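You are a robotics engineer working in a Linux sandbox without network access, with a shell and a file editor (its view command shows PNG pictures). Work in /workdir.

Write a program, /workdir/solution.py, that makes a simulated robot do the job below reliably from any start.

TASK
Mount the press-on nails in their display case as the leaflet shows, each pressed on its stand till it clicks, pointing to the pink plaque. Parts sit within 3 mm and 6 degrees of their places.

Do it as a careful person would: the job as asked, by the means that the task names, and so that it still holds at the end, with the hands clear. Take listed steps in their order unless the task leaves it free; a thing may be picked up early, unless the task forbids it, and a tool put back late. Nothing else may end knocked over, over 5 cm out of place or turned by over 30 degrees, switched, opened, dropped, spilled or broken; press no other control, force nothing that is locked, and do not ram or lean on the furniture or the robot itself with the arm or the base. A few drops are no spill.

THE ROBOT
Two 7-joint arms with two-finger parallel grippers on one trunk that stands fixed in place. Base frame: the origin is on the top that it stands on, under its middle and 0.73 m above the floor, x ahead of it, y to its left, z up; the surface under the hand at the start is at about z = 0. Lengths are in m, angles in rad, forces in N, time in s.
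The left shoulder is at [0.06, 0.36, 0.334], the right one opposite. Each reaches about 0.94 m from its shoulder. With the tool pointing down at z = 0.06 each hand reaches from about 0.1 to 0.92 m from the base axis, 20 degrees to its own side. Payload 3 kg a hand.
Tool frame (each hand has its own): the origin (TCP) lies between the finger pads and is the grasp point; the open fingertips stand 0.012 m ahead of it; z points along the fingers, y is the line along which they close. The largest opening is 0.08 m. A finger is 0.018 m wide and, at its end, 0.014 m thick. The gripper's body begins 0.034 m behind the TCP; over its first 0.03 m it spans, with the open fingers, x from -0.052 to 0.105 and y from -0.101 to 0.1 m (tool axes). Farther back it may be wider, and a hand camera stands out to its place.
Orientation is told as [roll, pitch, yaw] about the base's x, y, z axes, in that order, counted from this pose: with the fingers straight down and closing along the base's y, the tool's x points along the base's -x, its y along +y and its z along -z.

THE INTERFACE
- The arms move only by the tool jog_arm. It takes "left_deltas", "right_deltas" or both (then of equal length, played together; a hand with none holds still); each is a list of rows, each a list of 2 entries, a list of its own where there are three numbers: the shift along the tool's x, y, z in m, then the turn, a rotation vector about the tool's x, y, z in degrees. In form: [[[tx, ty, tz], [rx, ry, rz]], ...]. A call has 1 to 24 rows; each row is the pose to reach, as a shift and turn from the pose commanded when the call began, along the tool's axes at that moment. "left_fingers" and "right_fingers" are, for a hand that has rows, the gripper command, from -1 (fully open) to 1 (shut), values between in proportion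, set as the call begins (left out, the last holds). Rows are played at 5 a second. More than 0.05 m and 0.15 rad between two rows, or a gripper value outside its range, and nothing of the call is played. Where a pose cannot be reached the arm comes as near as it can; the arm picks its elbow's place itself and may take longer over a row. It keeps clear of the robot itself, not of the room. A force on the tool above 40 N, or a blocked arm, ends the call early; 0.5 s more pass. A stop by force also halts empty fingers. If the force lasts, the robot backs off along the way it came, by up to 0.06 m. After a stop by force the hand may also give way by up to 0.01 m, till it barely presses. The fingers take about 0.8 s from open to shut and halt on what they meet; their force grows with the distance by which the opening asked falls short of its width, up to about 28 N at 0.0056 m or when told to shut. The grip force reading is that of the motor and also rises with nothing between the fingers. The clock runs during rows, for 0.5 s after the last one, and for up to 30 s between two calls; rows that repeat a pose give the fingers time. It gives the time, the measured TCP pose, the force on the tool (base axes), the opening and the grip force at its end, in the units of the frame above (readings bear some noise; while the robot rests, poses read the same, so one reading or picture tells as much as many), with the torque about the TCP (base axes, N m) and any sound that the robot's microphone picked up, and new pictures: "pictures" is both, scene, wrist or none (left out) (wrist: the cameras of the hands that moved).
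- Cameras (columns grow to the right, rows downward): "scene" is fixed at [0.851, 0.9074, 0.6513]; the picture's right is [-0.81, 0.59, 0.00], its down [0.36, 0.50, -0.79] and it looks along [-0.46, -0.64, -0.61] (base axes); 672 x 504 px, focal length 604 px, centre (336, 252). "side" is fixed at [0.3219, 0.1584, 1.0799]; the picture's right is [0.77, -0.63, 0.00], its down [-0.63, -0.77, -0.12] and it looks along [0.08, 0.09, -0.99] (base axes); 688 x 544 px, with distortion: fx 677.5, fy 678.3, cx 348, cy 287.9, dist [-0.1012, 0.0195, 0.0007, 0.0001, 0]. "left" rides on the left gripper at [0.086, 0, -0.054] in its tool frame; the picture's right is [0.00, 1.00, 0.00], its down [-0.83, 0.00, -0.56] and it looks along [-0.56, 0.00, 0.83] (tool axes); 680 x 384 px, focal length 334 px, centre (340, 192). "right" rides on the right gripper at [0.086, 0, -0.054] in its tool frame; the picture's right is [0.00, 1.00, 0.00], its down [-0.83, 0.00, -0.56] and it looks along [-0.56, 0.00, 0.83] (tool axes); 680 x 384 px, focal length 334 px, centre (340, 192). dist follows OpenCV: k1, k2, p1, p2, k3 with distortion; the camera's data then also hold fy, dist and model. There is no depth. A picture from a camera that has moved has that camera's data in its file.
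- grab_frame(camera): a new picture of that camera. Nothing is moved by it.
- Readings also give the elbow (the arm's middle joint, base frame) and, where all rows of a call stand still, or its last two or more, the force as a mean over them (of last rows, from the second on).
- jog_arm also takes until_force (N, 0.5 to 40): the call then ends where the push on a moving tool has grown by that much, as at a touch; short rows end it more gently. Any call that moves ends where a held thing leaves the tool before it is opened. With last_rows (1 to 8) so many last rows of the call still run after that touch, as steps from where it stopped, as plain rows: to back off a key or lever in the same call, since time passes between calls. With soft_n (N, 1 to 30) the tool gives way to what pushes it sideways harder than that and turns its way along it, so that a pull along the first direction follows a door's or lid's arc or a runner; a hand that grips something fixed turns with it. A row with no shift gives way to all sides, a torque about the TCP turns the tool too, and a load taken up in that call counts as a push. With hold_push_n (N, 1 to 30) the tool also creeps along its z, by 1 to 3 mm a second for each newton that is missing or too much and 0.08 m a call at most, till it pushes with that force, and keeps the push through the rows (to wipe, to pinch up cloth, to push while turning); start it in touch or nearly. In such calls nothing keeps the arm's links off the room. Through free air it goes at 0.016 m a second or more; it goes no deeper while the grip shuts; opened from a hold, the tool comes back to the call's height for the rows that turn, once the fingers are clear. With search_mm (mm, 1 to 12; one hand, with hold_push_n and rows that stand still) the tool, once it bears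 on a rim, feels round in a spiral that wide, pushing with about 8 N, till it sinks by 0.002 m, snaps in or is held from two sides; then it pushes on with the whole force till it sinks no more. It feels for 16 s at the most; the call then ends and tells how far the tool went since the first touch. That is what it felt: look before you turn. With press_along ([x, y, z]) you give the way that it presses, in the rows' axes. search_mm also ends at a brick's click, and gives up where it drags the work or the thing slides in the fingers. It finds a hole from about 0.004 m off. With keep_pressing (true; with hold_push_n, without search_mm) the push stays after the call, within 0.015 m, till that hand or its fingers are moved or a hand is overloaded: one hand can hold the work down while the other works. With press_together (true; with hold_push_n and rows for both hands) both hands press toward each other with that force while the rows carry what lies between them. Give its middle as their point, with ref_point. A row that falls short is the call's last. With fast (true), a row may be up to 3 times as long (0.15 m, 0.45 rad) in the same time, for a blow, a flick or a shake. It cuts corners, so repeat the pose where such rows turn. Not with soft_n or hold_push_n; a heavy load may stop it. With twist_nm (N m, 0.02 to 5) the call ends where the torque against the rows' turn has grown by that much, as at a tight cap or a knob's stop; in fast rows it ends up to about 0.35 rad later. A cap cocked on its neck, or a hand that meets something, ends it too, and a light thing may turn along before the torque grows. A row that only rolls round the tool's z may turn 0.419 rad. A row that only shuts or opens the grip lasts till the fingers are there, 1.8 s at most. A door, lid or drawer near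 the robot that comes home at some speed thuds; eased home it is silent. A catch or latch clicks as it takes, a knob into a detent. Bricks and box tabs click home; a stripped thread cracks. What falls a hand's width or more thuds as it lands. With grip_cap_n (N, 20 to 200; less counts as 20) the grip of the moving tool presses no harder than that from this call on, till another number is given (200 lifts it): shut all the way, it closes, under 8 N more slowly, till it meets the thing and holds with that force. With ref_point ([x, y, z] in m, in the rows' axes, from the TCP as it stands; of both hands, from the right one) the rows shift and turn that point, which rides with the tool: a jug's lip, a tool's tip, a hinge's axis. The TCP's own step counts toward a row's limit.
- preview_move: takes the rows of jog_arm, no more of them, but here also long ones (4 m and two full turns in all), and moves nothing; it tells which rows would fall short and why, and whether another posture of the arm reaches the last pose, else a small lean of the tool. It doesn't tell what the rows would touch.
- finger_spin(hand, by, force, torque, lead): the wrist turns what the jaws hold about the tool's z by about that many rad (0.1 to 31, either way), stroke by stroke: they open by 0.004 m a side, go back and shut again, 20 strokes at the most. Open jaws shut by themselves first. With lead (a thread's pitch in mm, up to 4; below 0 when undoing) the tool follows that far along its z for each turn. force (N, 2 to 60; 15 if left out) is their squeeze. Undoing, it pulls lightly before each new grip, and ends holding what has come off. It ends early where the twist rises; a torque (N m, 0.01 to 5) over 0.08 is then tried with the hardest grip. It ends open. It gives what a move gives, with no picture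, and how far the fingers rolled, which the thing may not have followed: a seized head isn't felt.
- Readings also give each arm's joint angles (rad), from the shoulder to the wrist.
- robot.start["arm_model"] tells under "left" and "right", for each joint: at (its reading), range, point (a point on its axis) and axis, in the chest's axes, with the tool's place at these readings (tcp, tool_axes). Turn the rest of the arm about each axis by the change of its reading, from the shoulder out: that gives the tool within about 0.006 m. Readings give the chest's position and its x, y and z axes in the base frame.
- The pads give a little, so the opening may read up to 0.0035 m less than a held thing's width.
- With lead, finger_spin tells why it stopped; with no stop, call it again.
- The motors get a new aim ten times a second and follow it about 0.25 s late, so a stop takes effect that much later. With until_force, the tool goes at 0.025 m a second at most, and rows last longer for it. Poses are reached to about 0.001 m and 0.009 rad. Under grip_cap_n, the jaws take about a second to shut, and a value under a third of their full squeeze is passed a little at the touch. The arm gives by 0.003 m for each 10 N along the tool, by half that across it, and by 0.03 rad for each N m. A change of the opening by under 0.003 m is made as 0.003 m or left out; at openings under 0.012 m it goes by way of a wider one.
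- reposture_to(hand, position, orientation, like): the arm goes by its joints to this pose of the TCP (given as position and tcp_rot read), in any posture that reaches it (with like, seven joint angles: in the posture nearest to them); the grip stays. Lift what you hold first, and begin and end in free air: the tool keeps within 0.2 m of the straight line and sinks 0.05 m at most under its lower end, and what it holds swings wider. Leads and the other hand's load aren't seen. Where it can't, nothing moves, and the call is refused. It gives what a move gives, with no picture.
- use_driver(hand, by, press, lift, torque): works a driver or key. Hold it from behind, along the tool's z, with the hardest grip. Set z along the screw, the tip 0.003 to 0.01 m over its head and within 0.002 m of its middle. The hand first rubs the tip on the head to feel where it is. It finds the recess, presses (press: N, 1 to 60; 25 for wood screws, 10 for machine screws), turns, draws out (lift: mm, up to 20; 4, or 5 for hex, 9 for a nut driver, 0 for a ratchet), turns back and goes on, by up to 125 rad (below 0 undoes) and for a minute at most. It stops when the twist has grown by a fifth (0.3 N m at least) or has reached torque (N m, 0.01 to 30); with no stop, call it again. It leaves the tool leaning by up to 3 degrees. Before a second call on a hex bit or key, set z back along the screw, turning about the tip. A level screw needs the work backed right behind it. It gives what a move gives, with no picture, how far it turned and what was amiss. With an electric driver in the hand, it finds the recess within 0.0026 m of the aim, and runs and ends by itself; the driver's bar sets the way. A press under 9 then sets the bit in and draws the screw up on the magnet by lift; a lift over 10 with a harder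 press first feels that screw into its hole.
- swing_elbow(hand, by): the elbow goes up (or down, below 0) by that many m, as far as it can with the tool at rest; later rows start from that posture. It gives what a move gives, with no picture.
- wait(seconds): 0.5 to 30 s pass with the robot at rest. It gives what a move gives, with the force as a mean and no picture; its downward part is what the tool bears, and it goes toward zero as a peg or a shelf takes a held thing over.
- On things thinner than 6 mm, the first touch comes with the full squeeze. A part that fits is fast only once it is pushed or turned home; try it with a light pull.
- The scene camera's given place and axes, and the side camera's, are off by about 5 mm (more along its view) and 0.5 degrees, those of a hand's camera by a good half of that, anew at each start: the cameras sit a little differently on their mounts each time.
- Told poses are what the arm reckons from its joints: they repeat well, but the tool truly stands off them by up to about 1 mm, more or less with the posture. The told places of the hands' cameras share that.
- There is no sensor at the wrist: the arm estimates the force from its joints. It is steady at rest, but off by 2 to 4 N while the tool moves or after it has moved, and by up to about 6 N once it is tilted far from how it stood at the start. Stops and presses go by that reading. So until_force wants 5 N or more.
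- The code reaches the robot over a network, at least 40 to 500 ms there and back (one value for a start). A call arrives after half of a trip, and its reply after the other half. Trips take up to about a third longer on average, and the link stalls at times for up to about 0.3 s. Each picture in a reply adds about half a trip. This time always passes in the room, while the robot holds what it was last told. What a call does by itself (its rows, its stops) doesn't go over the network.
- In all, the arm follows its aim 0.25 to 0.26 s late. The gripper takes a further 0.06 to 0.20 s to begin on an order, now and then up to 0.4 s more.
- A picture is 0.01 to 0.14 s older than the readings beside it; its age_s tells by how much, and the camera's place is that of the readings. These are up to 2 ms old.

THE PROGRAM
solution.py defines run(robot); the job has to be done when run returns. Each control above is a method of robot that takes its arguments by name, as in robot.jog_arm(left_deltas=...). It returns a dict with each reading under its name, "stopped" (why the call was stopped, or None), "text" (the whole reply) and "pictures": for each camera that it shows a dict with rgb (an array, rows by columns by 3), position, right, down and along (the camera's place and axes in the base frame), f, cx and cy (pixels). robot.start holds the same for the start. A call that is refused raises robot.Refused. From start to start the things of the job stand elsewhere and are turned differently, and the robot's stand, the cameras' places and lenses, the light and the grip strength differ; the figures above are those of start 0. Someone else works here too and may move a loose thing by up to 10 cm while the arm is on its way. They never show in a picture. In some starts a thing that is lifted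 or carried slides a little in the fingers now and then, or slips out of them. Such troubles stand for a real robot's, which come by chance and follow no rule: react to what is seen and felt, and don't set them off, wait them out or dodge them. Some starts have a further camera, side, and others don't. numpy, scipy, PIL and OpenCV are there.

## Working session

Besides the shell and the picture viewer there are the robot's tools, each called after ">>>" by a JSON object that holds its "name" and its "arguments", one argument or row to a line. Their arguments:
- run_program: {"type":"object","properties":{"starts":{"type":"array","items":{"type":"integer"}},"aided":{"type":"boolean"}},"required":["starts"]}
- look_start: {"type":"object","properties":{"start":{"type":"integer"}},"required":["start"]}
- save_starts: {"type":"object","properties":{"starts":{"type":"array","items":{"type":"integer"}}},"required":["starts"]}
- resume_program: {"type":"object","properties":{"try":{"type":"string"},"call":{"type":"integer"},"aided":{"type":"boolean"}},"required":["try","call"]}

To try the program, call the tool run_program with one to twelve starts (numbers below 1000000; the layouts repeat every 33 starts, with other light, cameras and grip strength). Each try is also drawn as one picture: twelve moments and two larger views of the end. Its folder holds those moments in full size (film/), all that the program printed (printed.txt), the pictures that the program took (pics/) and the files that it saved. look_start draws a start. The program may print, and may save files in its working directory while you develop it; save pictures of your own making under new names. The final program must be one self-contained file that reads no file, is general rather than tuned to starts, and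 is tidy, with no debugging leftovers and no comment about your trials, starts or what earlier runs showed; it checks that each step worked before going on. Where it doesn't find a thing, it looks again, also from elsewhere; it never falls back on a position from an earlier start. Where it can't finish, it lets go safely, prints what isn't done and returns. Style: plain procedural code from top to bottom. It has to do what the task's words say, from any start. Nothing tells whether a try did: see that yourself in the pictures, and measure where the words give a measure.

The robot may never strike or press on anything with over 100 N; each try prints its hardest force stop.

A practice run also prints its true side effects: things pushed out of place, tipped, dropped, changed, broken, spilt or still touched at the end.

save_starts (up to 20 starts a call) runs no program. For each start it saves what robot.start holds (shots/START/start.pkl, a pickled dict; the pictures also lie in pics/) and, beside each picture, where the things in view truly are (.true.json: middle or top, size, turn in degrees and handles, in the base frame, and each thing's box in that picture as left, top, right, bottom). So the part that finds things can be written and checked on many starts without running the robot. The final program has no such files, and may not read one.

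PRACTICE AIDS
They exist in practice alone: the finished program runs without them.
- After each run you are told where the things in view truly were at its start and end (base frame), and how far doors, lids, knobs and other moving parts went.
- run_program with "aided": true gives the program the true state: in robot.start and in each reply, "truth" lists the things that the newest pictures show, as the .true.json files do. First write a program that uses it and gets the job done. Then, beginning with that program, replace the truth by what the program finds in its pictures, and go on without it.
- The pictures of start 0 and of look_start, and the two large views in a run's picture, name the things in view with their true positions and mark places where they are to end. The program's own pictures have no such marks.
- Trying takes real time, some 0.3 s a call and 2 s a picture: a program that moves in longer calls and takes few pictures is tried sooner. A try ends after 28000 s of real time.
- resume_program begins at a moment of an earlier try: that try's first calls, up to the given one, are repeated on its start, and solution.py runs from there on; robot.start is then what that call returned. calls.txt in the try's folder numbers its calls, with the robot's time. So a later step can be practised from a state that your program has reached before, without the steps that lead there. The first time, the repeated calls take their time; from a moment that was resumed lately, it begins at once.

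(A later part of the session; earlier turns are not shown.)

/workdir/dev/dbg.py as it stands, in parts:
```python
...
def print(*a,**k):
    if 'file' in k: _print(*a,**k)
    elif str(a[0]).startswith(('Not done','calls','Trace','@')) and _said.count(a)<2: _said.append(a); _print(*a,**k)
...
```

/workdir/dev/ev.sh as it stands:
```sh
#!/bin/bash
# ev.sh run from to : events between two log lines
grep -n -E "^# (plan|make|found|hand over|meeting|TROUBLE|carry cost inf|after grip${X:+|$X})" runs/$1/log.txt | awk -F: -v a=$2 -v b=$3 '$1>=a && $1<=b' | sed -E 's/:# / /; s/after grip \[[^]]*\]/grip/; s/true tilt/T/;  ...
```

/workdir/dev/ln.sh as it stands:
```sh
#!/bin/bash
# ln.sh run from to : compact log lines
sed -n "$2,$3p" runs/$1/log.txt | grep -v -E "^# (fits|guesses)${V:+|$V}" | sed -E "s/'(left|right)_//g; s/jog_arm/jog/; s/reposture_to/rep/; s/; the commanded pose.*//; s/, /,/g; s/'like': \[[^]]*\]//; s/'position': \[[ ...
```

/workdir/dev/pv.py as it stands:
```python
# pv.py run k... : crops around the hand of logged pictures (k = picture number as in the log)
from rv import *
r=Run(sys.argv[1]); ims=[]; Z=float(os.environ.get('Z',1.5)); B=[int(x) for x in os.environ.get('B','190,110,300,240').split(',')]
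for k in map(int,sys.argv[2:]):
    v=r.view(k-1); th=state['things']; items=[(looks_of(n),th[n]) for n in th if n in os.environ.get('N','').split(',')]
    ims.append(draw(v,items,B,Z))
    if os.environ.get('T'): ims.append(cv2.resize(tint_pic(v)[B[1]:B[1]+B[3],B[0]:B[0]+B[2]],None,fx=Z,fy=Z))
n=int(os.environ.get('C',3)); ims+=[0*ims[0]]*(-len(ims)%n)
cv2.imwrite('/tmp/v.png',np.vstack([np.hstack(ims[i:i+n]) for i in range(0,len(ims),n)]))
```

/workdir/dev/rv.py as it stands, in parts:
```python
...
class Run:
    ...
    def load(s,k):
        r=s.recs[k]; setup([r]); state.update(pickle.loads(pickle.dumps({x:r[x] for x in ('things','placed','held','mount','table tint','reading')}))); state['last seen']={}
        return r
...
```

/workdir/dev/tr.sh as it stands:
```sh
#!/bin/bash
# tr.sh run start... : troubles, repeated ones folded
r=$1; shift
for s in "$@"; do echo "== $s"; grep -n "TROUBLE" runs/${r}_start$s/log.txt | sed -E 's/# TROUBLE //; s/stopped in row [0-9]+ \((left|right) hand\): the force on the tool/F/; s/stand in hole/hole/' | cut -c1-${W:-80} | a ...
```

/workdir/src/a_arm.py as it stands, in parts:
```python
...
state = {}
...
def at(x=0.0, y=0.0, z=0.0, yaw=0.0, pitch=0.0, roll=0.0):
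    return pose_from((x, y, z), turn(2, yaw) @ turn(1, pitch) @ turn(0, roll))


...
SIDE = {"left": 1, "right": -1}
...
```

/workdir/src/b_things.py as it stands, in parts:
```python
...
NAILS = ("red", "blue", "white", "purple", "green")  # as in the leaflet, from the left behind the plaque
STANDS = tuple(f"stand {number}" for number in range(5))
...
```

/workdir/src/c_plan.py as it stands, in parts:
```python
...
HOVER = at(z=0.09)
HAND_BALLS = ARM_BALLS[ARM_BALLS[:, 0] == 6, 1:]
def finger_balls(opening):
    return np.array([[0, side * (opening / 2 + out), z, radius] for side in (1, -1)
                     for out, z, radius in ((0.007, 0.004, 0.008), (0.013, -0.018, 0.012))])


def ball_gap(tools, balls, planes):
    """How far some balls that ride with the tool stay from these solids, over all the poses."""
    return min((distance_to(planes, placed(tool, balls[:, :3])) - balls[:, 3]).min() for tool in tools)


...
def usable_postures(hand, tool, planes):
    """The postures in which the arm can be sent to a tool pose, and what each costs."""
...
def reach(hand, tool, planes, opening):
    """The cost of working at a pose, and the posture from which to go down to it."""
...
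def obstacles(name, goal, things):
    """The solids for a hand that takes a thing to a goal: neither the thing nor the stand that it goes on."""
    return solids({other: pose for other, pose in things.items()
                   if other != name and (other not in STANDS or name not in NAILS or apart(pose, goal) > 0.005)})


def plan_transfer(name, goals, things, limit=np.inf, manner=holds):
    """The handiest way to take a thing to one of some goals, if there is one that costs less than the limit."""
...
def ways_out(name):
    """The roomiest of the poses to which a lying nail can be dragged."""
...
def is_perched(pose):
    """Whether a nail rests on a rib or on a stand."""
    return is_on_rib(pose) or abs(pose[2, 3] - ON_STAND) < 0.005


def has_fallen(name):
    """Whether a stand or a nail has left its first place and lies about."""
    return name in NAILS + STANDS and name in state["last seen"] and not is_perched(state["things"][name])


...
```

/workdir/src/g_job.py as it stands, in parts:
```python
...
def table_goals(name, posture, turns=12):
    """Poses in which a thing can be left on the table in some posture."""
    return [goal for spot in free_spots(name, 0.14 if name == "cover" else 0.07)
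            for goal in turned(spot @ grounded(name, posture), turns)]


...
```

>>> {"name": "run_program", "arguments": {
  "starts": [460,461,462,463,464,465,466,467,468,469,470,471],
  "aided": true
}}

```text
start 460: the program ran to its end; ended at 2348 s after 1222 calls; force stops 0; side effects: nail post is still touched; nail green is still touched; picture: runs/048_start460/film.png
truly, at the start (base frame, m): nail display base middle [0.269, -0.315, 0.011], turned -127.0 degrees; nail stand middle [0.207, -0.168, 0.023], turned -12.0 degrees; nail stand middle [0.12, -0.089, 0.023], turned -46.0 degrees; nail stand middle [0.131, -0.201, 0.023], turned -78.0 degrees; nail stand middle [0.196, -0.254, 0.023], turned 153.0 degrees; nail stand middle [0.334, -0.122, 0.023], turned -155.0 degrees; clear cover middle [0.444, -0.108, 0.034], turned 145.0 degrees; red nail tip middle [0.503, -0.427, 0.03], turned -70.0 degrees; blue nail tip middle [0.439, -0.516, 0.03], turned -70.0 degrees; white nail tip middle [0.416, -0.44, 0.03], turned 110.0 degrees; purple nail tip middle [0.521, -0.468, 0.03], turned 110.0 degrees; green nail tip middle [0.426, -0.478, 0.031], turned -70.0 degrees; leaflet middle [0.573, 0.124, 0.133], turned -50.0 degrees; nail drying block middle [0.475, -0.461, 0.016], turned -70.0 degrees
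truly, at the end (base frame, m): nail display base middle [0.295, -0.287, 0.011], turned -106.0 degrees; nail stand middle [0.285, -0.323, 0.037], turned 4.0 degrees; nail stand middle [0.294, -0.287, 0.037], turned 53.0 degrees; nail stand middle [0.304, -0.25, 0.037], turned -94.0 degrees; nail stand middle [0.332, 0.317, 0.317], turned 36.0 degrees; nail stand middle [0.315, -0.214, 0.037], turned -6.0 degrees; clear cover middle [0.444, -0.108, 0.034], turned 145.0 degrees; red nail tip middle [0.314, -0.214, 0.058], turned -106.0 degrees; blue nail tip middle [0.303, -0.249, 0.058], turned -105.0 degrees; white nail tip middle [0.293, -0.286, 0.058], turned -104.0 degrees; purple nail tip middle [0.495, -0.399, 0.013], turned -7.0 degrees; green nail tip middle [0.327, 0.313, 0.34], turned 136.0 degrees; nail polish bottle middle [0.371, 0.414, 0.037], turned -41.0 degrees; nail polish bottle middle [0.265, 0.47, 0.037], turned -37.0 degrees; skin lotion bottle middle [0.208, 0.576, 0.07], turned -59.0 degrees; leaflet middle [0.573, 0.124, 0.133], turned -50.0 degrees
@skipped purple
Not done: stand in hole 5, green nail, cover
calls 1222 pics 334 real 2809 cpu 269

start 461: the program ran to its end; ended at 614 s after 279 calls; force stops 0; side effects: none; picture: runs/048_start461/film.png
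truly, at the start (base frame, m): nail display base middle [0.349, 0.226, 0.011], turned 41.0 degrees; nail stand middle [0.489, 0.343, 0.023], turned -16.0 degrees; nail stand middle [0.247, 0.304, 0.023], turned -47.0 degrees; nail stand middle [0.379, 0.403, 0.023], turned 137.0 degrees; nail stand middle [0.353, 0.335, 0.023], turned -42.0 degrees; nail stand middle [0.456, 0.218, 0.023], turned -38.0 degrees; clear cover middle [0.482, 0.078, 0.034], turned 27.0 degrees; red nail tip middle [0.269, -0.055, 0.03], turned -148.0 degrees; blue nail tip middle [0.17, -0.011, 0.03], turned -148.0 degrees; white nail tip middle [0.239, 0.028, 0.03], turned 32.0 degrees; purple nail tip middle [0.234, -0.081, 0.03], turned 32.0 degrees; green nail tip middle [0.204, 0.01, 0.031], turned -148.0 degrees; leaflet middle [0.635, -0.033, 0.133], turned -136.0 degrees
truly, at the end (base frame, m): nail display base middle [0.349, 0.226, 0.011], turned 41.0 degrees; nail stand middle [0.332, 0.232, 0.028], turned 62.0 degrees; nail stand middle [0.247, 0.304, 0.023], turned -47.0 degrees; nail stand middle [0.379, 0.403, 0.023], turned 137.0 degrees; nail stand middle [0.32, 0.201, 0.037], turned -16.0 degrees; nail stand middle [0.292, 0.177, 0.037], turned -102.0 degrees; clear cover middle [0.482, 0.078, 0.034], turned 27.0 degrees; red nail tip middle [0.269, -0.055, 0.03], turned -148.0 degrees; blue nail tip middle [0.17, -0.011, 0.03], turned -148.0 degrees; white nail tip middle [0.239, 0.028, 0.03], turned 32.0 degrees; purple nail tip middle [0.234, -0.081, 0.03], turned 32.0 degrees; green nail tip middle [0.204, 0.01, 0.031], turned -148.0 degrees; nail drying block middle [0.231, -0.034, 0.016], turned -148.0 degrees; nail polish bottle middle [0.265, -0.47,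 0.037], turned -149.0 degrees; leaflet middle [0.635, -0.033, 0.133], turned -136.0 degrees; nail polish bottle middle [0.209, -0.576, 0.037], turned -128.0 degrees
Not done: stand in hole 3, stand in hole 4, stand in hole 5, red nail, blue nail, white nail, purple nail, green nail, cover
calls 279 pics 117 real 884 cpu 200

start 462: the program ran to its end; ended at 1609 s after 522 calls; force stops 0; side effects: none; picture: runs/048_start462/film.png
truly, at the start (base frame, m): nail display base middle [0.269, 0.308, 0.011], turned -54.0 degrees; nail stand middle [0.462, 0.322, 0.023], turned -122.0 degrees; nail stand middle [0.359, 0.427, 0.023], turned 34.0 degrees; nail stand middle [0.542, 0.377, 0.023], turned -155.0 degrees; nail stand middle [0.61, 0.488, 0.023], turned 155.0 degrees; nail stand middle [0.391, 0.106, 0.023], turned -98.0 degrees; clear cover middle [0.47, 0.231, 0.034], turned -138.0 degrees; red nail tip middle [0.136, 0.153, 0.03], turned -137.0 degrees; blue nail tip middle [0.029, 0.176, 0.03], turned -137.0 degrees; white nail tip middle [0.09, 0.229, 0.03], turned 43.0 degrees; purple nail tip middle [0.107, 0.12, 0.03], turned 43.0 degrees; green nail tip middle [0.059, 0.204, 0.031], turned -137.0 degrees; leaflet middle [0.703, 0.091, 0.133], turned -146.0 degrees
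truly, at the end (base frame, m): nail display base middle [0.297, 0.281, 0.011], turned -77.0 degrees; nail stand middle [0.289, 0.318, 0.037], turned 7.0 degrees; nail stand middle [0.243, 0.403, 0.007], turned 121.0 degrees; nail stand middle [0.297, 0.281, 0.037], turned 39.0 degrees; nail stand middle [0.306, 0.244, 0.037], turned -28.0 degrees; nail stand middle [0.281, 0.355, 0.037], turned -101.0 degrees; clear cover middle [0.47, 0.231, 0.034], turned -138.0 degrees; red nail tip middle [0.136, 0.153, 0.03], turned -137.0 degrees; blue nail tip middle [0.029, 0.176, 0.03], turned -137.0 degrees; white nail tip middle [0.09, 0.229, 0.03], turned 43.0 degrees; purple nail tip middle [0.107, 0.12, 0.03], turned 43.0 degrees; green nail tip middle [0.059, 0.204, 0.031], turned -137.0 degrees; nail drying block middle [0.094, 0.166, 0.016], turned -137.0 degrees; nail polish bottle middle [0.265, -0.4, 0.037], turned -149.0 degrees; nail polish bottle middle [0.209, -0.506, 0.037], turned -128.0 degrees; leaflet middle [0.703, 0.091, 0.133], turned -146.0 degrees
Not done: stand in hole 5, red nail, blue nail, white nail, purple nail, green nail, cover
calls 522 pics 187 real 2720 cpu 930

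start 463: the program ran to its end; ended at 1556 s after 757 calls; force stops 0; side effects: none; picture: runs/048_start463/film.png
truly, at the start (base frame, m): nail display base middle [0.343, 0.293, 0.011], turned -135.0 degrees; nail stand middle [0.569, 0.359, 0.023], turned 43.0 degrees; nail stand middle [0.592, 0.489, 0.023], turned -49.0 degrees; nail stand middle [0.454, 0.512, 0.023], turned -73.0 degrees; nail stand middle [0.436, 0.111, 0.023], turned -7.0 degrees; nail stand middle [0.32, 0.375, 0.023], turned 130.0 degrees; clear cover middle [0.403, 0.217, 0.034], turned 45.0 degrees; red nail tip middle [0.302, 0.08, 0.03], turned -124.0 degrees; blue nail tip middle [0.192, 0.08, 0.03], turned -124.0 degrees; white nail tip middle [0.241, 0.144, 0.03], turned 56.0 degrees; purple nail tip middle [0.28, 0.042, 0.03], turned 56.0 degrees; green nail tip middle [0.215, 0.113, 0.031], turned -124.0 degrees; leaflet middle [0.594, -0.018, 0.133], turned -136.0 degrees; nail drying block middle [0.258, 0.084, 0.016], turned -124.0 degrees
truly, at the end (base frame, m): nail display base middle [0.343, 0.294, 0.011], turned -135.0 degrees; nail stand middle [0.37, 0.32, 0.037], turned -137.0 degrees; nail stand middle [0.289, 0.24, 0.037], turned 158.0 degrees; nail stand middle [0.316, 0.267, 0.037], turned 57.0 degrees; nail stand middle [0.397, 0.347, 0.037], turned 177.0 degrees; nail stand middle [0.343, 0.294, 0.037], turned 40.0 degrees; clear cover middle [0.344, 0.294, 0.048], turned -135.0 degrees; red nail tip middle [0.396, 0.348, 0.058], turned -135.0 degrees; blue nail tip middle [0.369, 0.321, 0.058], turned -133.0 degrees; white nail tip middle [0.342, 0.295, 0.058], turned -135.0 degrees; purple nail tip middle [0.315, 0.268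, 0.058], turned -136.0 degrees; green nail tip middle [0.288, 0.241, 0.058], turned -133.0 degrees; nail drying block middle [0.258, 0.084, 0.016], turned -124.0 degrees; leaflet middle [0.594, -0.018, 0.133], turned -136.0 degrees
calls 757 pics 168 real 1767 cpu 145

start 464: the program ran to its end; ended at 1504 s after 855 calls; force stops 0; side effects: none; picture: runs/048_start464/film.png
truly, at the start (base frame, m): nail display base middle [0.22, -0.239, 0.011], turned 171.0 degrees; nail stand middle [0.025, -0.202, 0.023], turned -105.0 degrees; nail stand middle [0.246, -0.047, 0.023], turned -117.0 degrees; nail stand middle [0.323, -0.148, 0.023], turned 166.0 degrees; nail stand middle [0.097, -0.132, 0.023], turned -11.0 degrees; nail stand middle [0.218, 0.028, 0.023], turned -59.0 degrees; clear cover middle [0.387, -0.061, 0.034], turned -64.0 degrees; red nail tip middle [0.393, -0.338, 0.03], turned -45.0 degrees; blue nail tip middle [0.373, -0.446, 0.03], turned -45.0 degrees; white nail tip middle [0.319, -0.387, 0.03], turned 135.0 degrees; purple nail tip middle [0.426, -0.367, 0.03], turned 135.0 degrees; green nail tip middle [0.345, -0.418, 0.031], turned -45.0 degrees; leaflet middle [0.566, 0.097, 0.133], turned -50.0 degrees; nail drying block middle [0.381, -0.381, 0.016], turned -45.0 degrees
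truly, at the end (base frame, m): nail display base middle [0.267, -0.195, 0.011], turned 170.0 degrees; nail stand middle [0.192, -0.18, 0.037], turned -151.0 degrees; nail stand middle [0.342, -0.209, 0.037], turned -110.0 degrees; nail stand middle [0.23, -0.188, 0.037], turned -68.0 degrees; nail stand middle [0.305, -0.202, 0.037], turned 137.0 degrees; nail stand middle [0.267, -0.195, 0.037], turned 170.0 degrees; clear cover middle [0.268, -0.195, 0.048], turned -10.0 degrees; red nail tip middle [0.15, -0.306, 0.003], turned 123.0 degrees; blue nail tip middle [0.305, -0.2, 0.058], turned 171.0 degrees; white nail tip middle [0.267, -0.193, 0.058], turned 172.0 degrees; purple nail tip middle [0.231, -0.187, 0.058], turned 168.0 degrees; green nail tip middle [0.193, -0.179, 0.058], turned 167.0 degrees; nail drying block middle [0.409, -0.351, 0.016], turned -69.0 degrees; leaflet middle [0.566, 0.097, 0.133], turned -50.0 degrees
@skipped red
calls 855 pics 225 real 1795 cpu 191

start 465: the program ran to its end; ended at 2153 s after 947 calls; force stops 0; side effects: none; picture: runs/048_start465/film.png
truly, at the start (base frame, m): nail display base middle [0.263, 0.443, 0.011], turned 43.0 degrees; nail stand middle [0.625, 0.204, 0.023], turned 169.0 degrees; nail stand middle [0.48, 0.279, 0.023], turned 24.0 degrees; nail stand middle [0.586, 0.389, 0.023], turned -71.0 degrees; nail stand middle [0.537, 0.266, 0.023], turned -172.0 degrees; nail stand middle [0.42, -0.014, 0.023], turned 147.0 degrees; clear cover middle [0.265, 0.145, 0.034], turned 146.0 degrees; red nail tip middle [0.265, -0.063, 0.03], turned -151.0 degrees; blue nail tip middle [0.167, -0.014, 0.03], turned -151.0 degrees; white nail tip middle [0.239, 0.021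, 0.03], turned 29.0 degrees; purple nail tip middle [0.228, -0.087, 0.03], turned 29.0 degrees; green nail tip middle [0.202, 0.005, 0.031], turned -151.0 degrees; leaflet middle [0.649, 0.005, 0.133], turned -136.0 degrees
truly, at the end (base frame, m): nail display base middle [0.287, 0.417, 0.011], turned 64.0 degrees; nail stand middle [0.303, 0.451, 0.037], turned 180.0 degrees; nail stand middle [0.253, 0.349, 0.037], turned 164.0 degrees; nail stand middle [0.287, 0.417, 0.037], turned -21.0 degrees; nail stand middle [0.27, 0.383, 0.037], turned 162.0 degrees; nail stand middle [0.32, 0.485, 0.037], turned 31.0 degrees; clear cover middle [0.286, 0.416, 0.048], turned -116.0 degrees; red nail tip middle [0.255, 0.348, 0.058], turned 64.0 degrees; blue nail tip middle [0.187, 0.426, 0.003], turned -119.0 degrees; white nail tip middle [0.288, 0.416, 0.058], turned 65.0 degrees; purple nail tip middle [0.305, 0.45, 0.058], turned 64.0 degrees; green nail tip middle [0.322, 0.484, 0.058], turned 63.0 degrees; nail polish bottle middle [0.23, -0.506, 0.037], turned -149.0 degrees; nail polish bottle middle [0.173, -0.612, 0.037], turned -128.0 degrees
@skipped blue
calls 947 pics 215 real 2482 cpu 204

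start 466: the program ran to its end; ended at 919 s after 376 calls; force stops 0; side effects: none; picture: runs/048_start466/film.png
truly, at the start (base frame, m): nail display base middle [0.256, 0.371, 0.011], turned -159.0 degrees; nail stand middle [0.59, 0.503, 0.023], turned 64.0 degrees; nail stand middle [0.448, 0.463, 0.023], turned 168.0 degrees; nail stand middle [0.397, 0.274, 0.023], turned -176.0 degrees; nail stand middle [0.374, 0.538, 0.023], turned 99.0 degrees; nail stand middle [0.466, 0.353, 0.023], turned -157.0 degrees; clear cover middle [0.538, 0.247, 0.034], turned 25.0 degrees; red nail tip middle [0.141, 0.185, 0.03], turned -103.0 degrees; blue nail tip middle [0.04, 0.145, 0.03], turned -103.0 degrees; white nail tip middle [0.061, 0.222, 0.03], turned 77.0 degrees; purple nail tip middle [0.135, 0.141, 0.03], turned 77.0 degrees; green nail tip middle [0.049, 0.184, 0.031], turned -103.0 degrees; leaflet middle [0.696, 0.098, 0.133], turned -139.0 degrees
truly, at the end (base frame, m): nail display base middle [0.281, 0.346, 0.011], turned -139.0 degrees; nail stand middle [0.59, 0.503, 0.023], turned 64.0 degrees; nail stand middle [0.337, 0.396, 0.037], turned -107.0 degrees; nail stand middle [0.31, 0.371, 0.037], turned -85.0 degrees; nail stand middle [0.269, 0.31, 0.028], turned 62.0 degrees; nail stand middle [0.281, 0.346, 0.037], turned -56.0 degrees; clear cover middle [0.538, 0.247, 0.034], turned 25.0 degrees; red nail tip middle [0.141, 0.185, 0.03], turned -103.0 degrees; blue nail tip middle [0.04, 0.145, 0.03], turned -103.0 degrees; white nail tip middle [0.061, 0.222, 0.03], turned 77.0 degrees; purple nail tip middle [0.135, 0.141, 0.03], turned 77.0 degrees; green nail tip middle [0.049, 0.184, 0.031],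 turned -103.0 degrees; nail drying block middle [0.099, 0.172, 0.016], turned -103.0 degrees; nail polish bottle middle [0.265, -0.4, 0.037], turned -149.0 degrees; nail polish bottle middle [0.209, -0.506, 0.037], turned -128.0 degrees
Not done: stand in hole 4, stand in hole 5, red nail, blue nail, white nail, purple nail, green nail, cover
calls 376 pics 140 real 1669 cpu 485

start 467: the program ran to its end; ended at 2565 s after 1370 calls; force stops 0; side effects: none; picture: runs/048_start467/film.png
truly, at the start (base frame, m): nail display base middle [0.29, 0.327, 0.011], turned 79.0 degrees; nail stand middle [0.479, 0.4, 0.023], turned -66.0 degrees; nail stand middle [0.556, 0.316, 0.023], turned -55.0 degrees; nail stand middle [0.51, 0.464, 0.023], turned -155.0 degrees; nail stand middle [0.63, 0.248, 0.023], turned 124.0 degrees; nail stand middle [0.626, 0.382, 0.023], turned -57.0 degrees; clear cover middle [0.47, 0.208, 0.034], turned 179.0 degrees; red nail tip middle [0.195, 0.055, 0.03], turned -155.0 degrees; blue nail tip middle [0.101, 0.11, 0.03], turned -155.0 degrees; white nail tip middle [0.175, 0.141, 0.03], turned 25.0 degrees; purple nail tip middle [0.157, 0.033, 0.03], turned 25.0 degrees; green nail tip middle [0.137, 0.127, 0.031], turned -155.0 degrees; leaflet middle [0.655, -0.022, 0.133], turned -125.0 degrees
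truly, at the end (base frame, m): nail display base middle [0.318, 0.299, 0.011], turned 56.0 degrees; nail stand middle [0.277, 0.237, 0.037], turned -25.0 degrees; nail stand middle [0.297, 0.268, 0.037], turned 59.0 degrees; nail stand middle [0.319, 0.3, 0.037], turned -129.0 degrees; nail stand middle [0.361, 0.362, 0.037], turned 60.0 degrees; nail stand middle [0.34, 0.331, 0.037], turned 13.0 degrees; clear cover middle [0.318, 0.3, 0.048], turned 56.0 degrees; red nail tip middle [0.278, 0.236, 0.058], turned 57.0 degrees; blue nail tip middle [0.299, 0.267, 0.058], turned 56.0 degrees; white nail tip middle [0.114, 0.186, 0.013], turned -169.0 degrees; purple nail tip middle [0.183, 0.085, 0.013], turned -133.0 degrees; green nail tip middle [0.098, 0.173, 0.013], turned 74.0 degrees; nail drying block middle [0.154, 0.123, 0.016], turned -127.0 degrees
@skipped white
@skipped purple
@skipped green
calls 1370 pics 358 real 2827 cpu 272

start 468: the program ran to its end; ended at 2454 s after 757 calls; force stops 0; side effects: none; picture: runs/048_start468/film.png
truly, at the start (base frame, m): nail display base middle [0.305, 0.26, 0.011], turned 169.0 degrees; nail stand middle [0.61, 0.282, 0.023], turned 106.0 degrees; nail stand middle [0.541, 0.522, 0.023], turned 57.0 degrees; nail stand middle [0.511, 0.25, 0.023], turned -122.0 degrees; nail stand middle [0.55, 0.413, 0.023], turned 163.0 degrees; nail stand middle [0.468, 0.329, 0.023], turned -163.0 degrees; clear cover middle [0.442, 0.072, 0.034], turned 72.0 degrees; red nail tip middle [0.197, 0.075, 0.03], turned -152.0 degrees; blue nail tip middle [0.101, 0.126, 0.03], turned -152.0 degrees; white nail tip middle [0.173, 0.16, 0.03], turned 28.0 degrees; purple nail tip middle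 [0.16, 0.051, 0.03], turned 28.0 degrees; green nail tip middle [0.136, 0.144, 0.031], turned -152.0 degrees; leaflet middle [0.676, -0.018, 0.133], turned -130.0 degrees
truly, at the end (base frame, m): nail display base middle [0.334, 0.231, 0.011], turned 170.0 degrees; nail stand middle [0.372, 0.224, 0.037], turned 50.0 degrees; nail stand middle [0.297, 0.238, 0.037], turned -28.0 degrees; nail stand middle [0.411, 0.133, 0.007], turned 147.0 degrees; nail stand middle [0.334, 0.231, 0.037], turned 78.0 degrees; nail stand middle [0.409, 0.218, 0.037], turned -38.0 degrees; clear cover middle [0.497, 0.051, 0.027], turned 71.0 degrees; red nail tip middle [0.197, 0.075, 0.03], turned -152.0 degrees; blue nail tip middle [0.101, 0.126, 0.03], turned -152.0 degrees; white nail tip middle [0.173, 0.16, 0.03], turned 28.0 degrees; purple nail tip middle [0.16, 0.051, 0.03], turned 28.0 degrees; green nail tip middle [0.136, 0.144, 0.031], turned -152.0 degrees; leaflet middle [0.676, -0.018, 0.133], turned -130.0 degrees; nail polish bottle middle [0.265, -0.47, 0.037], turned -149.0 degrees; nail drying block middle [0.16, 0.098, 0.016], turned -152.0 degrees; nail polish bottle middle [0.209, -0.576, 0.037], turned -128.0 degrees
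Not done: stand in hole 5, red nail, blue nail, white nail, purple nail, green nail, cover
calls 757 pics 288 real 4335 cpu 1984

start 469: the simulator could not run this start; take another

start 470: the program ran to its end; ended at 1501 s after 840 calls; force stops 0; side effects: none; picture: runs/048_start470/film.png
truly, at the start (base frame, m): nail display base middle [0.36, -0.245, 0.011], turned 134.0 degrees; nail stand middle [0.182, -0.271, 0.023], turned -33.0 degrees; nail stand middle [0.114, -0.247, 0.023], turned 135.0 degrees; nail stand middle [0.34, -0.408, 0.023], turned -157.0 degrees; nail stand middle [0.274, -0.302, 0.023], turned 112.0 degrees; nail stand middle [0.438, -0.08, 0.023], turned -60.0 degrees; clear cover middle [0.427, -0.158, 0.034], turned -44.0 degrees; red nail tip middle [0.565, -0.339, 0.03], turned -36.0 degrees; blue nail tip middle [0.563, -0.449, 0.03], turned -36.0 degrees; white nail tip middle [0.5, -0.399, 0.03], turned 144.0 degrees; purple nail tip middle [0.603, -0.362, 0.03], turned 144.0 degrees; green nail tip middle [0.531, -0.425, 0.031], turned -36.0 degrees; leaflet middle [0.588, 0.096, 0.133], turned -42.0 degrees; nail drying block middle [0.561, -0.383, 0.016], turned -36.0 degrees
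truly, at the end (base frame, m): nail display base middle [0.36, -0.245, 0.011], turned 134.0 degrees; nail stand middle [0.334, -0.218, 0.037], turned 74.0 degrees; nail stand middle [0.307, -0.191, 0.037], turned 69.0 degrees; nail stand middle [0.36, -0.246, 0.037], turned -126.0 degrees; nail stand middle [0.387, -0.273, 0.037], turned 17.0 degrees; nail stand middle [0.413, -0.3, 0.037], turned 165.0 degrees; clear cover middle [0.36, -0.245, 0.048], turned -46.0 degrees; red nail tip middle [0.414, -0.299, 0.058], turned 135.0 degrees; blue nail tip middle [0.388, -0.272, 0.058], turned 136.0 degrees; white nail tip middle [0.361, -0.245, 0.058], turned 136.0 degrees; purple nail tip middle [0.335, -0.217, 0.058], turned 135.0 degrees; green nail tip middle [0.308, -0.19, 0.058], turned 136.0 degrees; nail drying block middle [0.561, -0.383, 0.016], turned -36.0 degrees; nail polish bottle middle [0.371, 0.414, 0.037], turned -41.0 degrees; nail polish bottle middle [0.265, 0.47, 0.037], turned -37.0 degrees; skin lotion bottle middle [0.208, 0.576, 0.07], turned -59.0 degrees
calls 840 pics 194 real 1766 cpu 162

start 471: the program ran to its end; ended at 1969 s after 1176 calls; force stops 1, the hardest at 40 N; side effects: none; picture: runs/048_start471/film.png
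truly, at the start (base frame, m): nail display base middle [0.325, -0.249, 0.011], turned -44.0 degrees; nail stand middle [0.233, -0.089, 0.023], turned 157.0 degrees; nail stand middle [0.079, -0.046, 0.023], turned -63.0 degrees; nail stand middle [0.293, -0.423, 0.023], turned -162.0 degrees; nail stand middle [0.384, -0.191, 0.023], turned 81.0 degrees; nail stand middle [0.352, -0.106, 0.023], turned 143.0 degrees; clear cover middle [0.153, -0.266, 0.034], turned -56.0 degrees; red nail tip middle [0.504, -0.326, 0.03], turned -43.0 degrees; blue nail tip middle [0.487, -0.434, 0.03], turned -43.0 degrees; white nail tip middle [0.431, -0.377, 0.03], turned 137.0 degrees; purple nail tip middle [0.538, -0.353, 0.03], turned 137.0 degrees; green nail tip middle [0.458, -0.407, 0.031], turned -43.0 degrees; leaflet middle [0.65, -0.076, 0.133], turned -44.0 degrees; nail drying block middle [0.494, -0.369, 0.016], turned -43.0 degrees; nail polish bottle middle [1.036, -0.301, 0.037], turned -59.0 degrees
truly, at the end (base frame, m): nail display base middle [0.325, -0.249, 0.011], turned -44.0 degrees; nail stand middle [0.325, -0.249, 0.037], turned 128.0 degrees; nail stand middle [0.38, -0.302, 0.037], turned -2.0 degrees; nail stand middle [0.352, -0.276, 0.037], turned 98.0 degrees; nail stand middle [0.27, -0.196, 0.037], turned -26.0 degrees; nail stand middle [0.298, -0.223, 0.037], turned -93.0 degrees; clear cover middle [0.297, 0.056, 0.034], turned 154.0 degrees; red nail tip middle [0.269, -0.197, 0.058], turned -44.0 degrees; blue nail tip middle [0.296, -0.224, 0.058], turned -44.0 degrees; white nail tip middle [0.324, -0.25, 0.059], turned -42.0 degrees; purple nail tip middle [0.351, -0.277, 0.058], turned -43.0 degrees; green nail tip middle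 [0.565, -0.098, 0.013], turned -82.0 degrees; nail polish bottle middle [0.371, 0.414, 0.037], turned -41.0 degrees; nail polish bottle middle [0.265, 0.47, 0.037], turned -37.0 degrees; skin lotion bottle middle [0.209, 0.576, 0.07], turned -59.0 degrees
@skipped white
Not done: green nail, cover
calls 1176 pics 331 real 2232 cpu 205
```

```bash
cd /workdir
W=66 M=1000 dev/tr.sh 048 460 461 466 462 468
```

```text
== 460
121:hole 1 the stand 1 slipped out (test) | 204:hole 1 the base isn't where it was | 435:red nail the red slipped out (test) | 541:blue nail the blue slipped out (test) | 645:blue nail the blue isn't in its place | 735:white nail the white slipped out (test) | 776:white nail the left hand fell short: out of reach x2 | 803:white nail the right hand fell short: out of reach | 981:white nail the white isn't in its place | 1051:purple nail the purple slipped out (test) | 1124:purple nail can't find the rack | 1159:purple nail the left hand fell short: F changed by as much as | 1194:purple nail the right hand fell short: F changed by as much a | 1232:purple nail the right hand fell short: out of reach | 1250:purple nail the left hand fell short: F changed by as much as | 1288:purple nail the right hand fell short: F changed by as much a | 1326:purple nail the right hand fell short: out of reach | 1344:purple nail the left hand fell short: F changed by as much as | 1345:skipped purple | 1389
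== 461
188:hole 3 the stand 2 slipped out (test) | 208:hole 3 the stand 2 is out of reach  x22
== 466
177:hole 2 the stand 2 slipped out of the fingers | 219:hole 2 the stand 2 slipped out (test) | 356:hole 4 the stand 3 slipped out (test) | 377:hole 4 the stand 3 is out of reach  x22
== 462
122:hole 1 the stand 4 slipped out (test) | 141:hole 1 the stand 4 is out of reach x4 | 200:hole 1 the base isn't where it was | 250:hole 2 the stand 4 is out of reach x5 | 353:hole 2 the stand 3 slipped out (test) | 416:hole 3 the stand 4 is out of reach x5 | 522:hole 3 the stand 1 slipped out (test) | 627:hole 4 the stand 4 is out of reach x5 | 738:hole 4 the stand 0 slipped out (test) | 806:hole 5 the stand 4 is out of reach  x24
== 468
124:hole 1 the stand 0 slipped out (test) | 158:hole 1 the cover slipped out of the fingers | 178:hole 1 the cover isn't where it was x3 | 288:hole 2 the cover isn't where it was x5 | 478:hole 3 the cover isn't where it was x5 | 664:hole 4 the cover isn't where it was x5 | 852:hole 5 the cover isn't where it was  x24
```

```bash
cd /workdir && grep -n TROUBLE runs/048_start460/log.txt | awk -F: '$1>1345' | cut -c1-110 | head -12; for p in "461 188 208" "466 356 377" "462 122 141" "468 124 178"; do set -- $p; echo == $1; dev/ev.sh 048_start$1 $2 $3 12; grep -n picture runs/048_start$1/log.txt | awk -F: -v a=$2 -v b=$3 '$1>a && $1<b {printf "%s ", $2}' | sed -E 's/[0-9]+ picture //g'; echo; done
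```

```text
1389:# TROUBLE green nail the green slipped out (test)
1539:# TROUBLE green nail the green nail didn't click
1646:# TROUBLE green nail the green nail didn't click
1747:# TROUBLE green nail the green nail didn't click
1827:# TROUBLE green nail the stand 0 isn't in its place
1919:# TROUBLE stand in hole 5 the stand 0 isn't in its place
1968:# TROUBLE stand in hole 5 can't find the stand 0
2017:# TROUBLE stand in hole 5 can't find the stand 0
2066:# TROUBLE stand in hole 5 can't find the stand 0
2115:# TROUBLE stand in hole 5 can't find the stand 0
== 461
188 TROUBLE stand in hole 3 the stand 2 slipped out (test)
197 found stand 2 | err -0.1 -0.1 -1.3 yaw 0 tilt 102 T 83
206 make way stand 2 inf -> 30.0 None
207 make way stand 2 inf -> 30.0 None
208 TROUBLE stand in hole 3 the stand 2 is out of reach
26 left 27 left 28 left 29 left 
== 466
356 TROUBLE stand in hole 4 the stand 3 slipped out (test)
365 found stand 3 | err -0.7 0.2 -1.7 yaw 0 tilt 104 T 81
375 make way stand 3 inf -> 30.0 None
376 make way stand 3 inf -> 30.0 None
377 TROUBLE stand in hole 4 the stand 3 is out of reach
49 left 50 left 51 left 52 left 
== 462
122 TROUBLE stand in hole 1 the stand 4 slipped out (test)
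132 found stand 4 | err -0.8 0.0 -1.9 yaw 0 tilt 103 T 103
137 found stand 4 | err 0.6 -0.5 -1.5 yaw 0 tilt 103 T 103
138 make way stand 4 inf -> 30.0 None
139 make way stand 4 inf -> 30.0 None
140 make way stand 4 inf -> 30.0 None
141 TROUBLE stand in hole 1 the stand 4 is out of reach
18 left 19 left 20 left 
== 468
124 TROUBLE stand in hole 1 the stand 0 slipped out (test)
133 found stand 0 | err -0.2 -2.1 -3.0 yaw 0 tilt 103 T 103
140 found stand 0 | err 0.1 -0.8 -1.2 yaw 0 tilt 103 T 103
141 make way stand 0 inf -> 3.3 cover
142 plan cover left cost 0.1 lean -0.00
155 grip 0.0541 asked 0 holds
158 TROUBLE stand in hole 1 the cover slipped out of the fingers
166 found cover | err -2.2 -3.9 7.2 yaw 180 tilt 0 T 90
167 make way stand 0 inf -> 3.3 cover
168 plan cover left cost 0.1 lean -0.00
178 TROUBLE stand in hole 1 the cover isn't where it was
18 left 19 left 20 left 21 left 22 left 23 left 24 left 25 left 26 left 27 left 
```

```bash
cd /workdir && grep -l "cover slipped" runs/*/log.txt | head; grep -c "^# plan cover" runs/0[34]*/log.txt | awk -F: '{s+=$2} END{print s, "cover plans"}'; W=170 dev/ln.sh 048_start468 153 160; cd dev; N="cover,stand 0" B=0,0,680,384 Z=1 C=2 python3 pv.py 048_start468 22 23 24 25
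```

```text
runs/048_start468/log.txt
152 cover plans
# before grip [-0.2 0.1 0.0 0.0 -0.1 -0.2]
79 jog l {(2,[[0.0,0.0,0.0]),fingers': 1.0} [0.4423,0.0715,0.0561] [0.0,0.002,-1.894] F [0.9,0.8,0.9] w 0.0541
# after grip [-0.2 0.2 0.0 0.0 -0.1 -0.2] 0.0541 asked 0 holds
80 jog l {(5,[[-0.0,-0.0,-0.012])} [0.4424,0.0715,0.0682] [0.0,0.002,-1.894] F [1.0,0.5,-1.8] w 0.0541
81 jog l {(5,[[-0.0,-0.0,-0.078])} [0.4422,0.0711,0.1461] [0.003,0.002,-1.894] F [-0.2,0.3,-1.0] w 0.023 ['stopped in row 5 (left hand): the held thing left the tool
# TROUBLE stand in hole 1 the cover slipped out of the fingers
82 jog l {(2,[[0.0,0.0,0.0]),fingers': -1.0} [0.4421,0.0712,0.146] [0.003,0.0,-1.894] F [-0.1,0.6,-0.9] w 0.0797
83 rep l {} [0.4652,0.0789,0.2079] [0.004,0.59,-2.096] F [-0.5,0.9,0.5] w 0.0797
```

View /tmp/v.png

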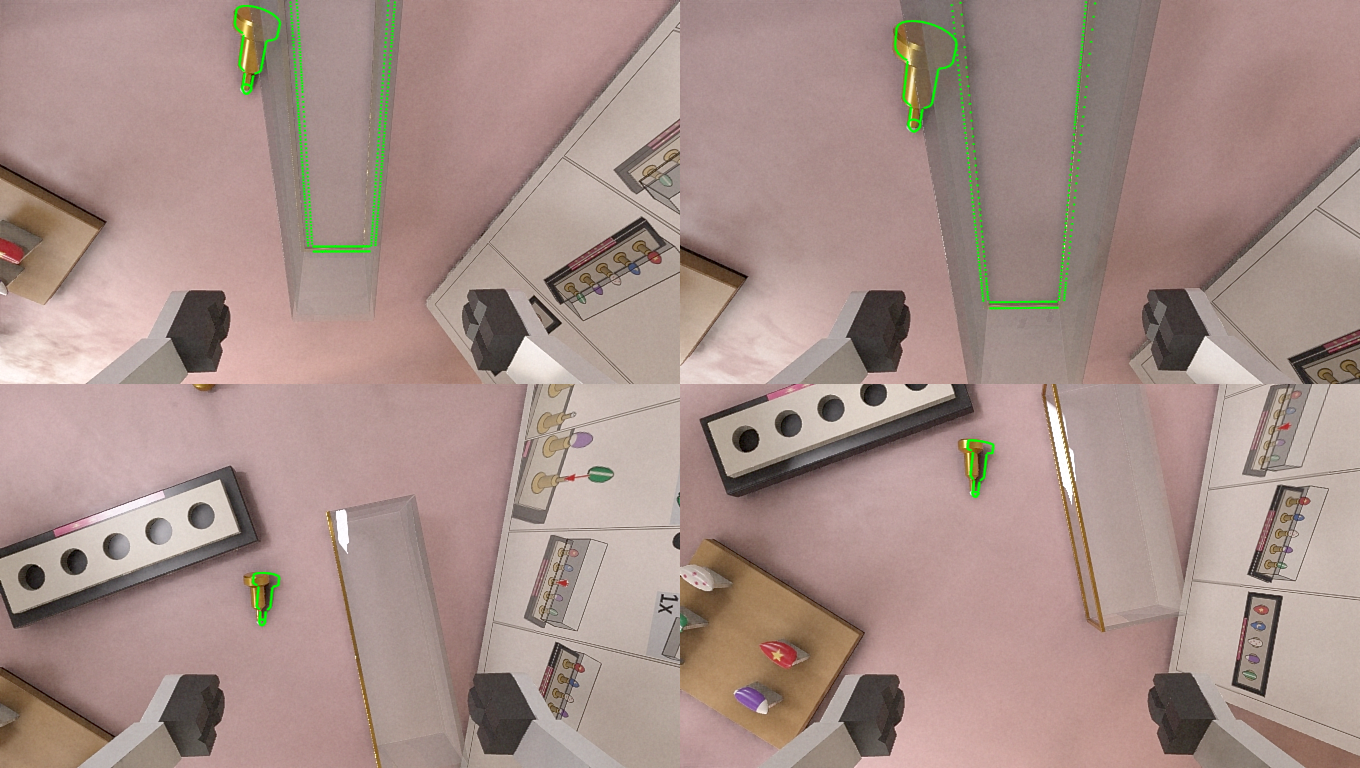

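```bash
cd /workdir/dev && N="stand 2" B=140,40,400,300 Z=1.1 C=1 python3 pv.py 048_start461 29 && cp /tmp/v.png /tmp/a.png && N="stand 3" B=140,40,400,300 Z=1.1 C=1 python3 pv.py 048_start466 52 && cp /tmp/v.png /tmp/b.png && N="stand 4" B=140,40,400,300 Z=1.1 C=1 python3 pv.py 048_start462 20 && python3 -c "
import cv2,numpy as np
cv2.imwrite('/tmp/v.png',np.hstack([cv2.imread('/tmp/%s.png'%k) for k in 'abv']))"
```

```text
(no output)
```

View /tmp/v.png

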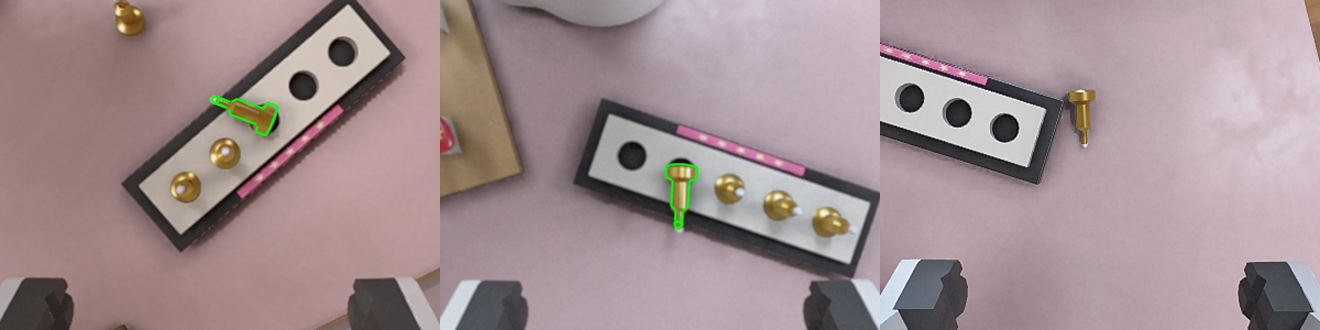

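```bash
cd /workdir/dev && cat > sk.py <<'E'
# sk.py run:picture:name ... : why the ways of handling a thing are rejected
from rv import *
def why(hand,tool,planes,opening):
    way=[at(z=r)@tool for r in (0,.03,.06)]
    if ball_gap(way,finger_balls(opening),planes)<.0005: return 'fingers'
    if ball_gap(way,HAND_BALLS,planes)<.003: return 'hand'
    if not len(usable_postures(hand,HOVER@tool,planes)[0]): return 'hover'
    return 'ok' if reach(hand,tool,planes,opening)[0]<np.inf else 'low'
def full(r,k):
    x=r.load(k); state.update({q:pickle.loads(pickle.dumps(x[q])) for q in ('free ribs','home','last seen','rib way','failed','fetches','fumbles','mistaken') if q in x}); return state['things']
if __name__=='__main__':
  for a in sys.argv[1:]:
    name,k,n=a.split(':'); th=full(Run(name),int(k)-1); goals=table_goals(n,th[n]); planes=obstacles(n,goals[0],th)
    print(a,np.round(th[n][:3,3],3).tolist())
    for m in (holds,rough_holds,shoves)+(rubs,)*(n in NAILS):
        p=plan_transfer(n,ways_out(n) if m is rubs else goals,th,manner=m)
        print('  ',m.__name__,'%.1f'%p['cost'],p.get('hand'),dict(collections.Counter(h[0]+' '+why(h,th[n]@w[1],planes,w[2]) for w in m(n,th[n],planes) for h in SIDE)))
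E
python3 sk.py "048_start461:29:stand 2" "048_start466:52:stand 3" "048_start462:20:stand 4"
```

```text
048_start461:29:stand 2 [0.354, 0.223, 0.032]
   holds inf None {'l fingers': 12, 'r fingers': 12}
   rough_holds 3.5 left {'l fingers': 45, 'r fingers': 45, 'l ok': 22, 'r ok': 42, 'l hover': 20, 'l hand': 8, 'r hand': 8, 'r hover': 1, 'l low': 1}
   shoves 4.4 right {'l hover': 56, 'r ok': 184, 'l ok': 142, 'l hand': 15, 'r hand': 15, 'r hover': 15, 'l low': 1}
048_start466:52:stand 3 [0.249, 0.323, 0.032]
   holds 3.2 right {'l fingers': 10, 'r fingers': 10, 'l hand': 1, 'r hand': 1, 'l hover': 1, 'r ok': 1}
   rough_holds 6.0 right {'l fingers': 43, 'r fingers': 43, 'l hover': 26, 'r hover': 10, 'l low': 16, 'r ok': 35, 'l ok': 3, 'l hand': 8, 'r hand': 8}
   shoves 10.3 right {'l hover': 222, 'r ok': 143, 'l ok': 43, 'r hover': 130, 'l hand': 30, 'r hand': 30, 'l low': 11, 'r low': 3}Traceback (most recent call last):
  File "/workdir/dev/sk.py", line 13, in <module>
    name,k,n=a.split(':'); th=full(Run(name),int(k)-1); goals=table_goals(n,th[n]); planes=obstacles(n,goals[0],th)
                                                                            ~~^^^
KeyError: 'stand 4'
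```

```bash
cd /workdir && python3 - <<'E'
import sys; sys.path.insert(0,'/workdir/dev'); from ed import *
sub(B,'''    return name in NAILS + STANDS and name in state["last seen"] and not is_perched(state["things"][name])''','''    return name in state["last seen"] and (name in STANDS or name in NAILS and not is_perched(state["things"][name]))''')
E
grep -n "is_on_rib\|is_perched" src/*.py | cut -c1-190; cd dev; python3 sk.py "048_start462:21:stand 4" 2>&1 | tail -1; python3 - <<'E'
from rv import *
r=Run('048_start462'); print([k+1 for k,x in enumerate(r.recs) if 'stand 4' in x['things'] and k>19][:5])
E
cd ..; W=66 M=900 dev/tr.sh 048 464 465 467 471
```

```text
src/c_plan.py:91:    if name in NAILS and not is_perched(pose):
src/c_plan.py:282:    return [nail for nail in NAILS if name == "rack" and nail in things and is_on_rib(things[nail])]
src/c_plan.py:291:def is_on_rib(pose):
src/c_plan.py:295:def is_perched(pose):
src/c_plan.py:297:    return is_on_rib(pose) or abs(pose[2, 3] - ON_STAND) < 0.005
src/c_plan.py:302:    return name in NAILS + STANDS and name in state["last seen"] and not is_perched(state["things"][name])
src/f_find.py:89:    if name in NAILS and not is_perched(pose):
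src/f_find.py:109:            if is_on_rib(pose) and (not fell or "rack" in things and apart(pose, things["rack"]) < 0.085):
src/f_find.py:145:    if name in NAILS and is_on_rib(state["things"][name]):
src/f_find.py:160:    if name in NAILS and not is_perched(best):
src/g_job.py:35:    if name in NAILS and is_upright(pose) and not is_perched(pose) and not by_ends(name, hold):
src/g_job.py:42:            home_in(hand, tool, 0.0008, 0.00025 if is_perched(pose) else 0.001)
src/g_job.py:60:    if name in NAILS and is_on_rib(things[name]):
src/g_job.py:218:    if name in NAILS and is_on_rib(things[name]) and state["free ribs"]:
KeyError: 'stand 4'
[25, 26, 27, 28, 29]
== 464
90:hole 1 the base isn't where it was | 122:hole 1 the stand 2 slipped out of the fingers | 211:hole 2 the stand 3 slipped out (test) | 503:red nail the red slipped out (test) | 514:red nail can't find the red | 545:red nail the red is out of reach x7 | 732:skipped red | 775:blue nail the blue slipped out (test) | 792:blue nail can't find the rack | 1036:purple nail the purple slipped out (test) | 1142:green nail the rack isn't where it was | 1209:green nail the green slipped out (test) 
== 465
252:hole 4 the stand 3 slipped out (test) | 427:red nail the red slipped out (test) | 593:red nail the red doesn't go in | 701:blue nail the blue slipped out (test) | 857:blue nail the blue nail didn't click | 888:blue nail the blue is out of reach | 908:blue nail the red isn't in its place | 959:blue nail the blue is out of reach x5 | 1044:skipped blue | 1079:white nail the white slipped out (test) | 1345:purple nail the purple slipped out (test) | 1508:purple nail the purple isn't in its place | 1571:green nail the green slipped out (test) 
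== 467
210:hole 3 the stand 2 slipped out (test) | 464:hole 5 the stand 4 doesn't go in x2 | 613:red nail the red slipped out (test) | 690:red nail the left hand fell short: F changed by as much as was | 904:red nail the red isn't in its place | 998:blue nail the blue slipped out (test) | 1039:blue nail the fingers didn't get the blue | 1270:white nail the fingers didn't get the white | 1296:white nail the blue isn't in its place | 1360:white nail the fingers didn't get the white x2 | 1479:white nail the right hand fell short: F changed by as much as x5 | 1622:skipped white | 1671:purple nail the purple isn't where it was | 1695:purple nail can't find the rack | 1718:purple nail the purple is out of reach | 1757:purple nail the right hand fell short: F changed by as much a x4 | 1989:purple nail can't find the rack | 2022:purple nail the left hand fell short: F changed by as much as | 2023:skipp
== 471
226:hole 4 the stand 3 slipped out (test) | 455:red nail the red slipped out (test) | 638:blue nail the blue slipped out (test) | 680:blue nail the cover isn't where it was | 755:blue nail the red isn't in its place | 955:white nail the white slipped out (test) | 998:white nail the white isn't where it was | 1078:white nail the blue isn't in its place | 1240:white nail the white isn't in its place | 1265:white nail the white isn't where it was | 1418:skipped white | 1437:purple nail the purple isn't where it was | 1474:purple nail can't find the rack | 1519:purple nail the fingers didn't get the purple | 1571:purple nail the left hand fell short: F changed by as much as | 1786:green nail the green isn't where it was | 1844:green nail can't find the green  x4Traceback (most recent call last):
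  File "<stdin>", line 2, in <module>
  File "/workdir/dev/ed.py", line 2, in sub
    s=open(p).read(); assert s.count(old)==1,(p,old,s.count(old)); open(p,'w').write(s.replace(old,new))
                             ^^^^^^^^^^^^^^^
AssertionError: ('/workdir/src/b_things.py', '    return name in NAILS + STANDS and name in state["last seen"] and not is_perched(state["things"][name])', 0)
```

```bash
cd /workdir && python3 - <<'E'
import sys; sys.path.insert(0,'/workdir/dev'); from ed import *
sub(C,'''    return name in NAILS + STANDS and name in state["last seen"] and not is_perched(state["things"][name])''','''    return name in state["last seen"] and (name in STANDS or name in NAILS and not is_perched(state["things"][name]))''')
E
cd dev; python3 sk.py "048_start462:25:stand 4"; cd ..; grep -n -E "rack" runs/048_start467/log.txt | awk -F: '$1>1660 && $1<1720' | cut -c1-120; grep -n -E "rack" runs/048_start464/log.txt | awk -F: '$1>770 && $1<830' | cut -c1-120;  grep -n picture runs/048_start464/log.txt | awk -F: '$1>775 && $1<795' | head -3
```

```text
048_start462:25:stand 4 [0.224, 0.39, 0.011]
   holds inf None {'l fingers': 12, 'r fingers': 12}
   rough_holds inf None {'l fingers': 60, 'r fingers': 60, 'l hover': 28, 'r hover': 33, 'l hand': 3, 'r hand': 3, 'l low': 5}
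   shoves inf None {'l ok': 33, 'r hover': 117, 'l hover': 84, 'l hand': 2, 'r hand': 2, 'l low': 2, 'r ok': 2}
1678:# guesses rack ['0.78', '0.53', '0.45']
1679:# fits rack ['0.91']
1680:# found rack | err -1.2 0.5 -5.3 yaw -180 tilt 0 true tilt 0
1695:# TROUBLE purple nail can't find the rack
1700:# guesses rack ['0.76', '0.52', '0.45']
1701:# fits rack ['0.90']
1702:# found rack | err -1.1 0.1 -5.2 yaw -180 tilt 0 true tilt 0
792:# TROUBLE blue nail can't find the rack
797:# guesses rack ['0.83', '0.56', '0.50']
798:# fits rack ['0.93']
799:# found rack | err 1.0 0.7 -5.4 yaw -180 tilt 0 true tilt 0
779:427 picture 131 right
781:429 picture 132 right
786:431 picture 133 right
```

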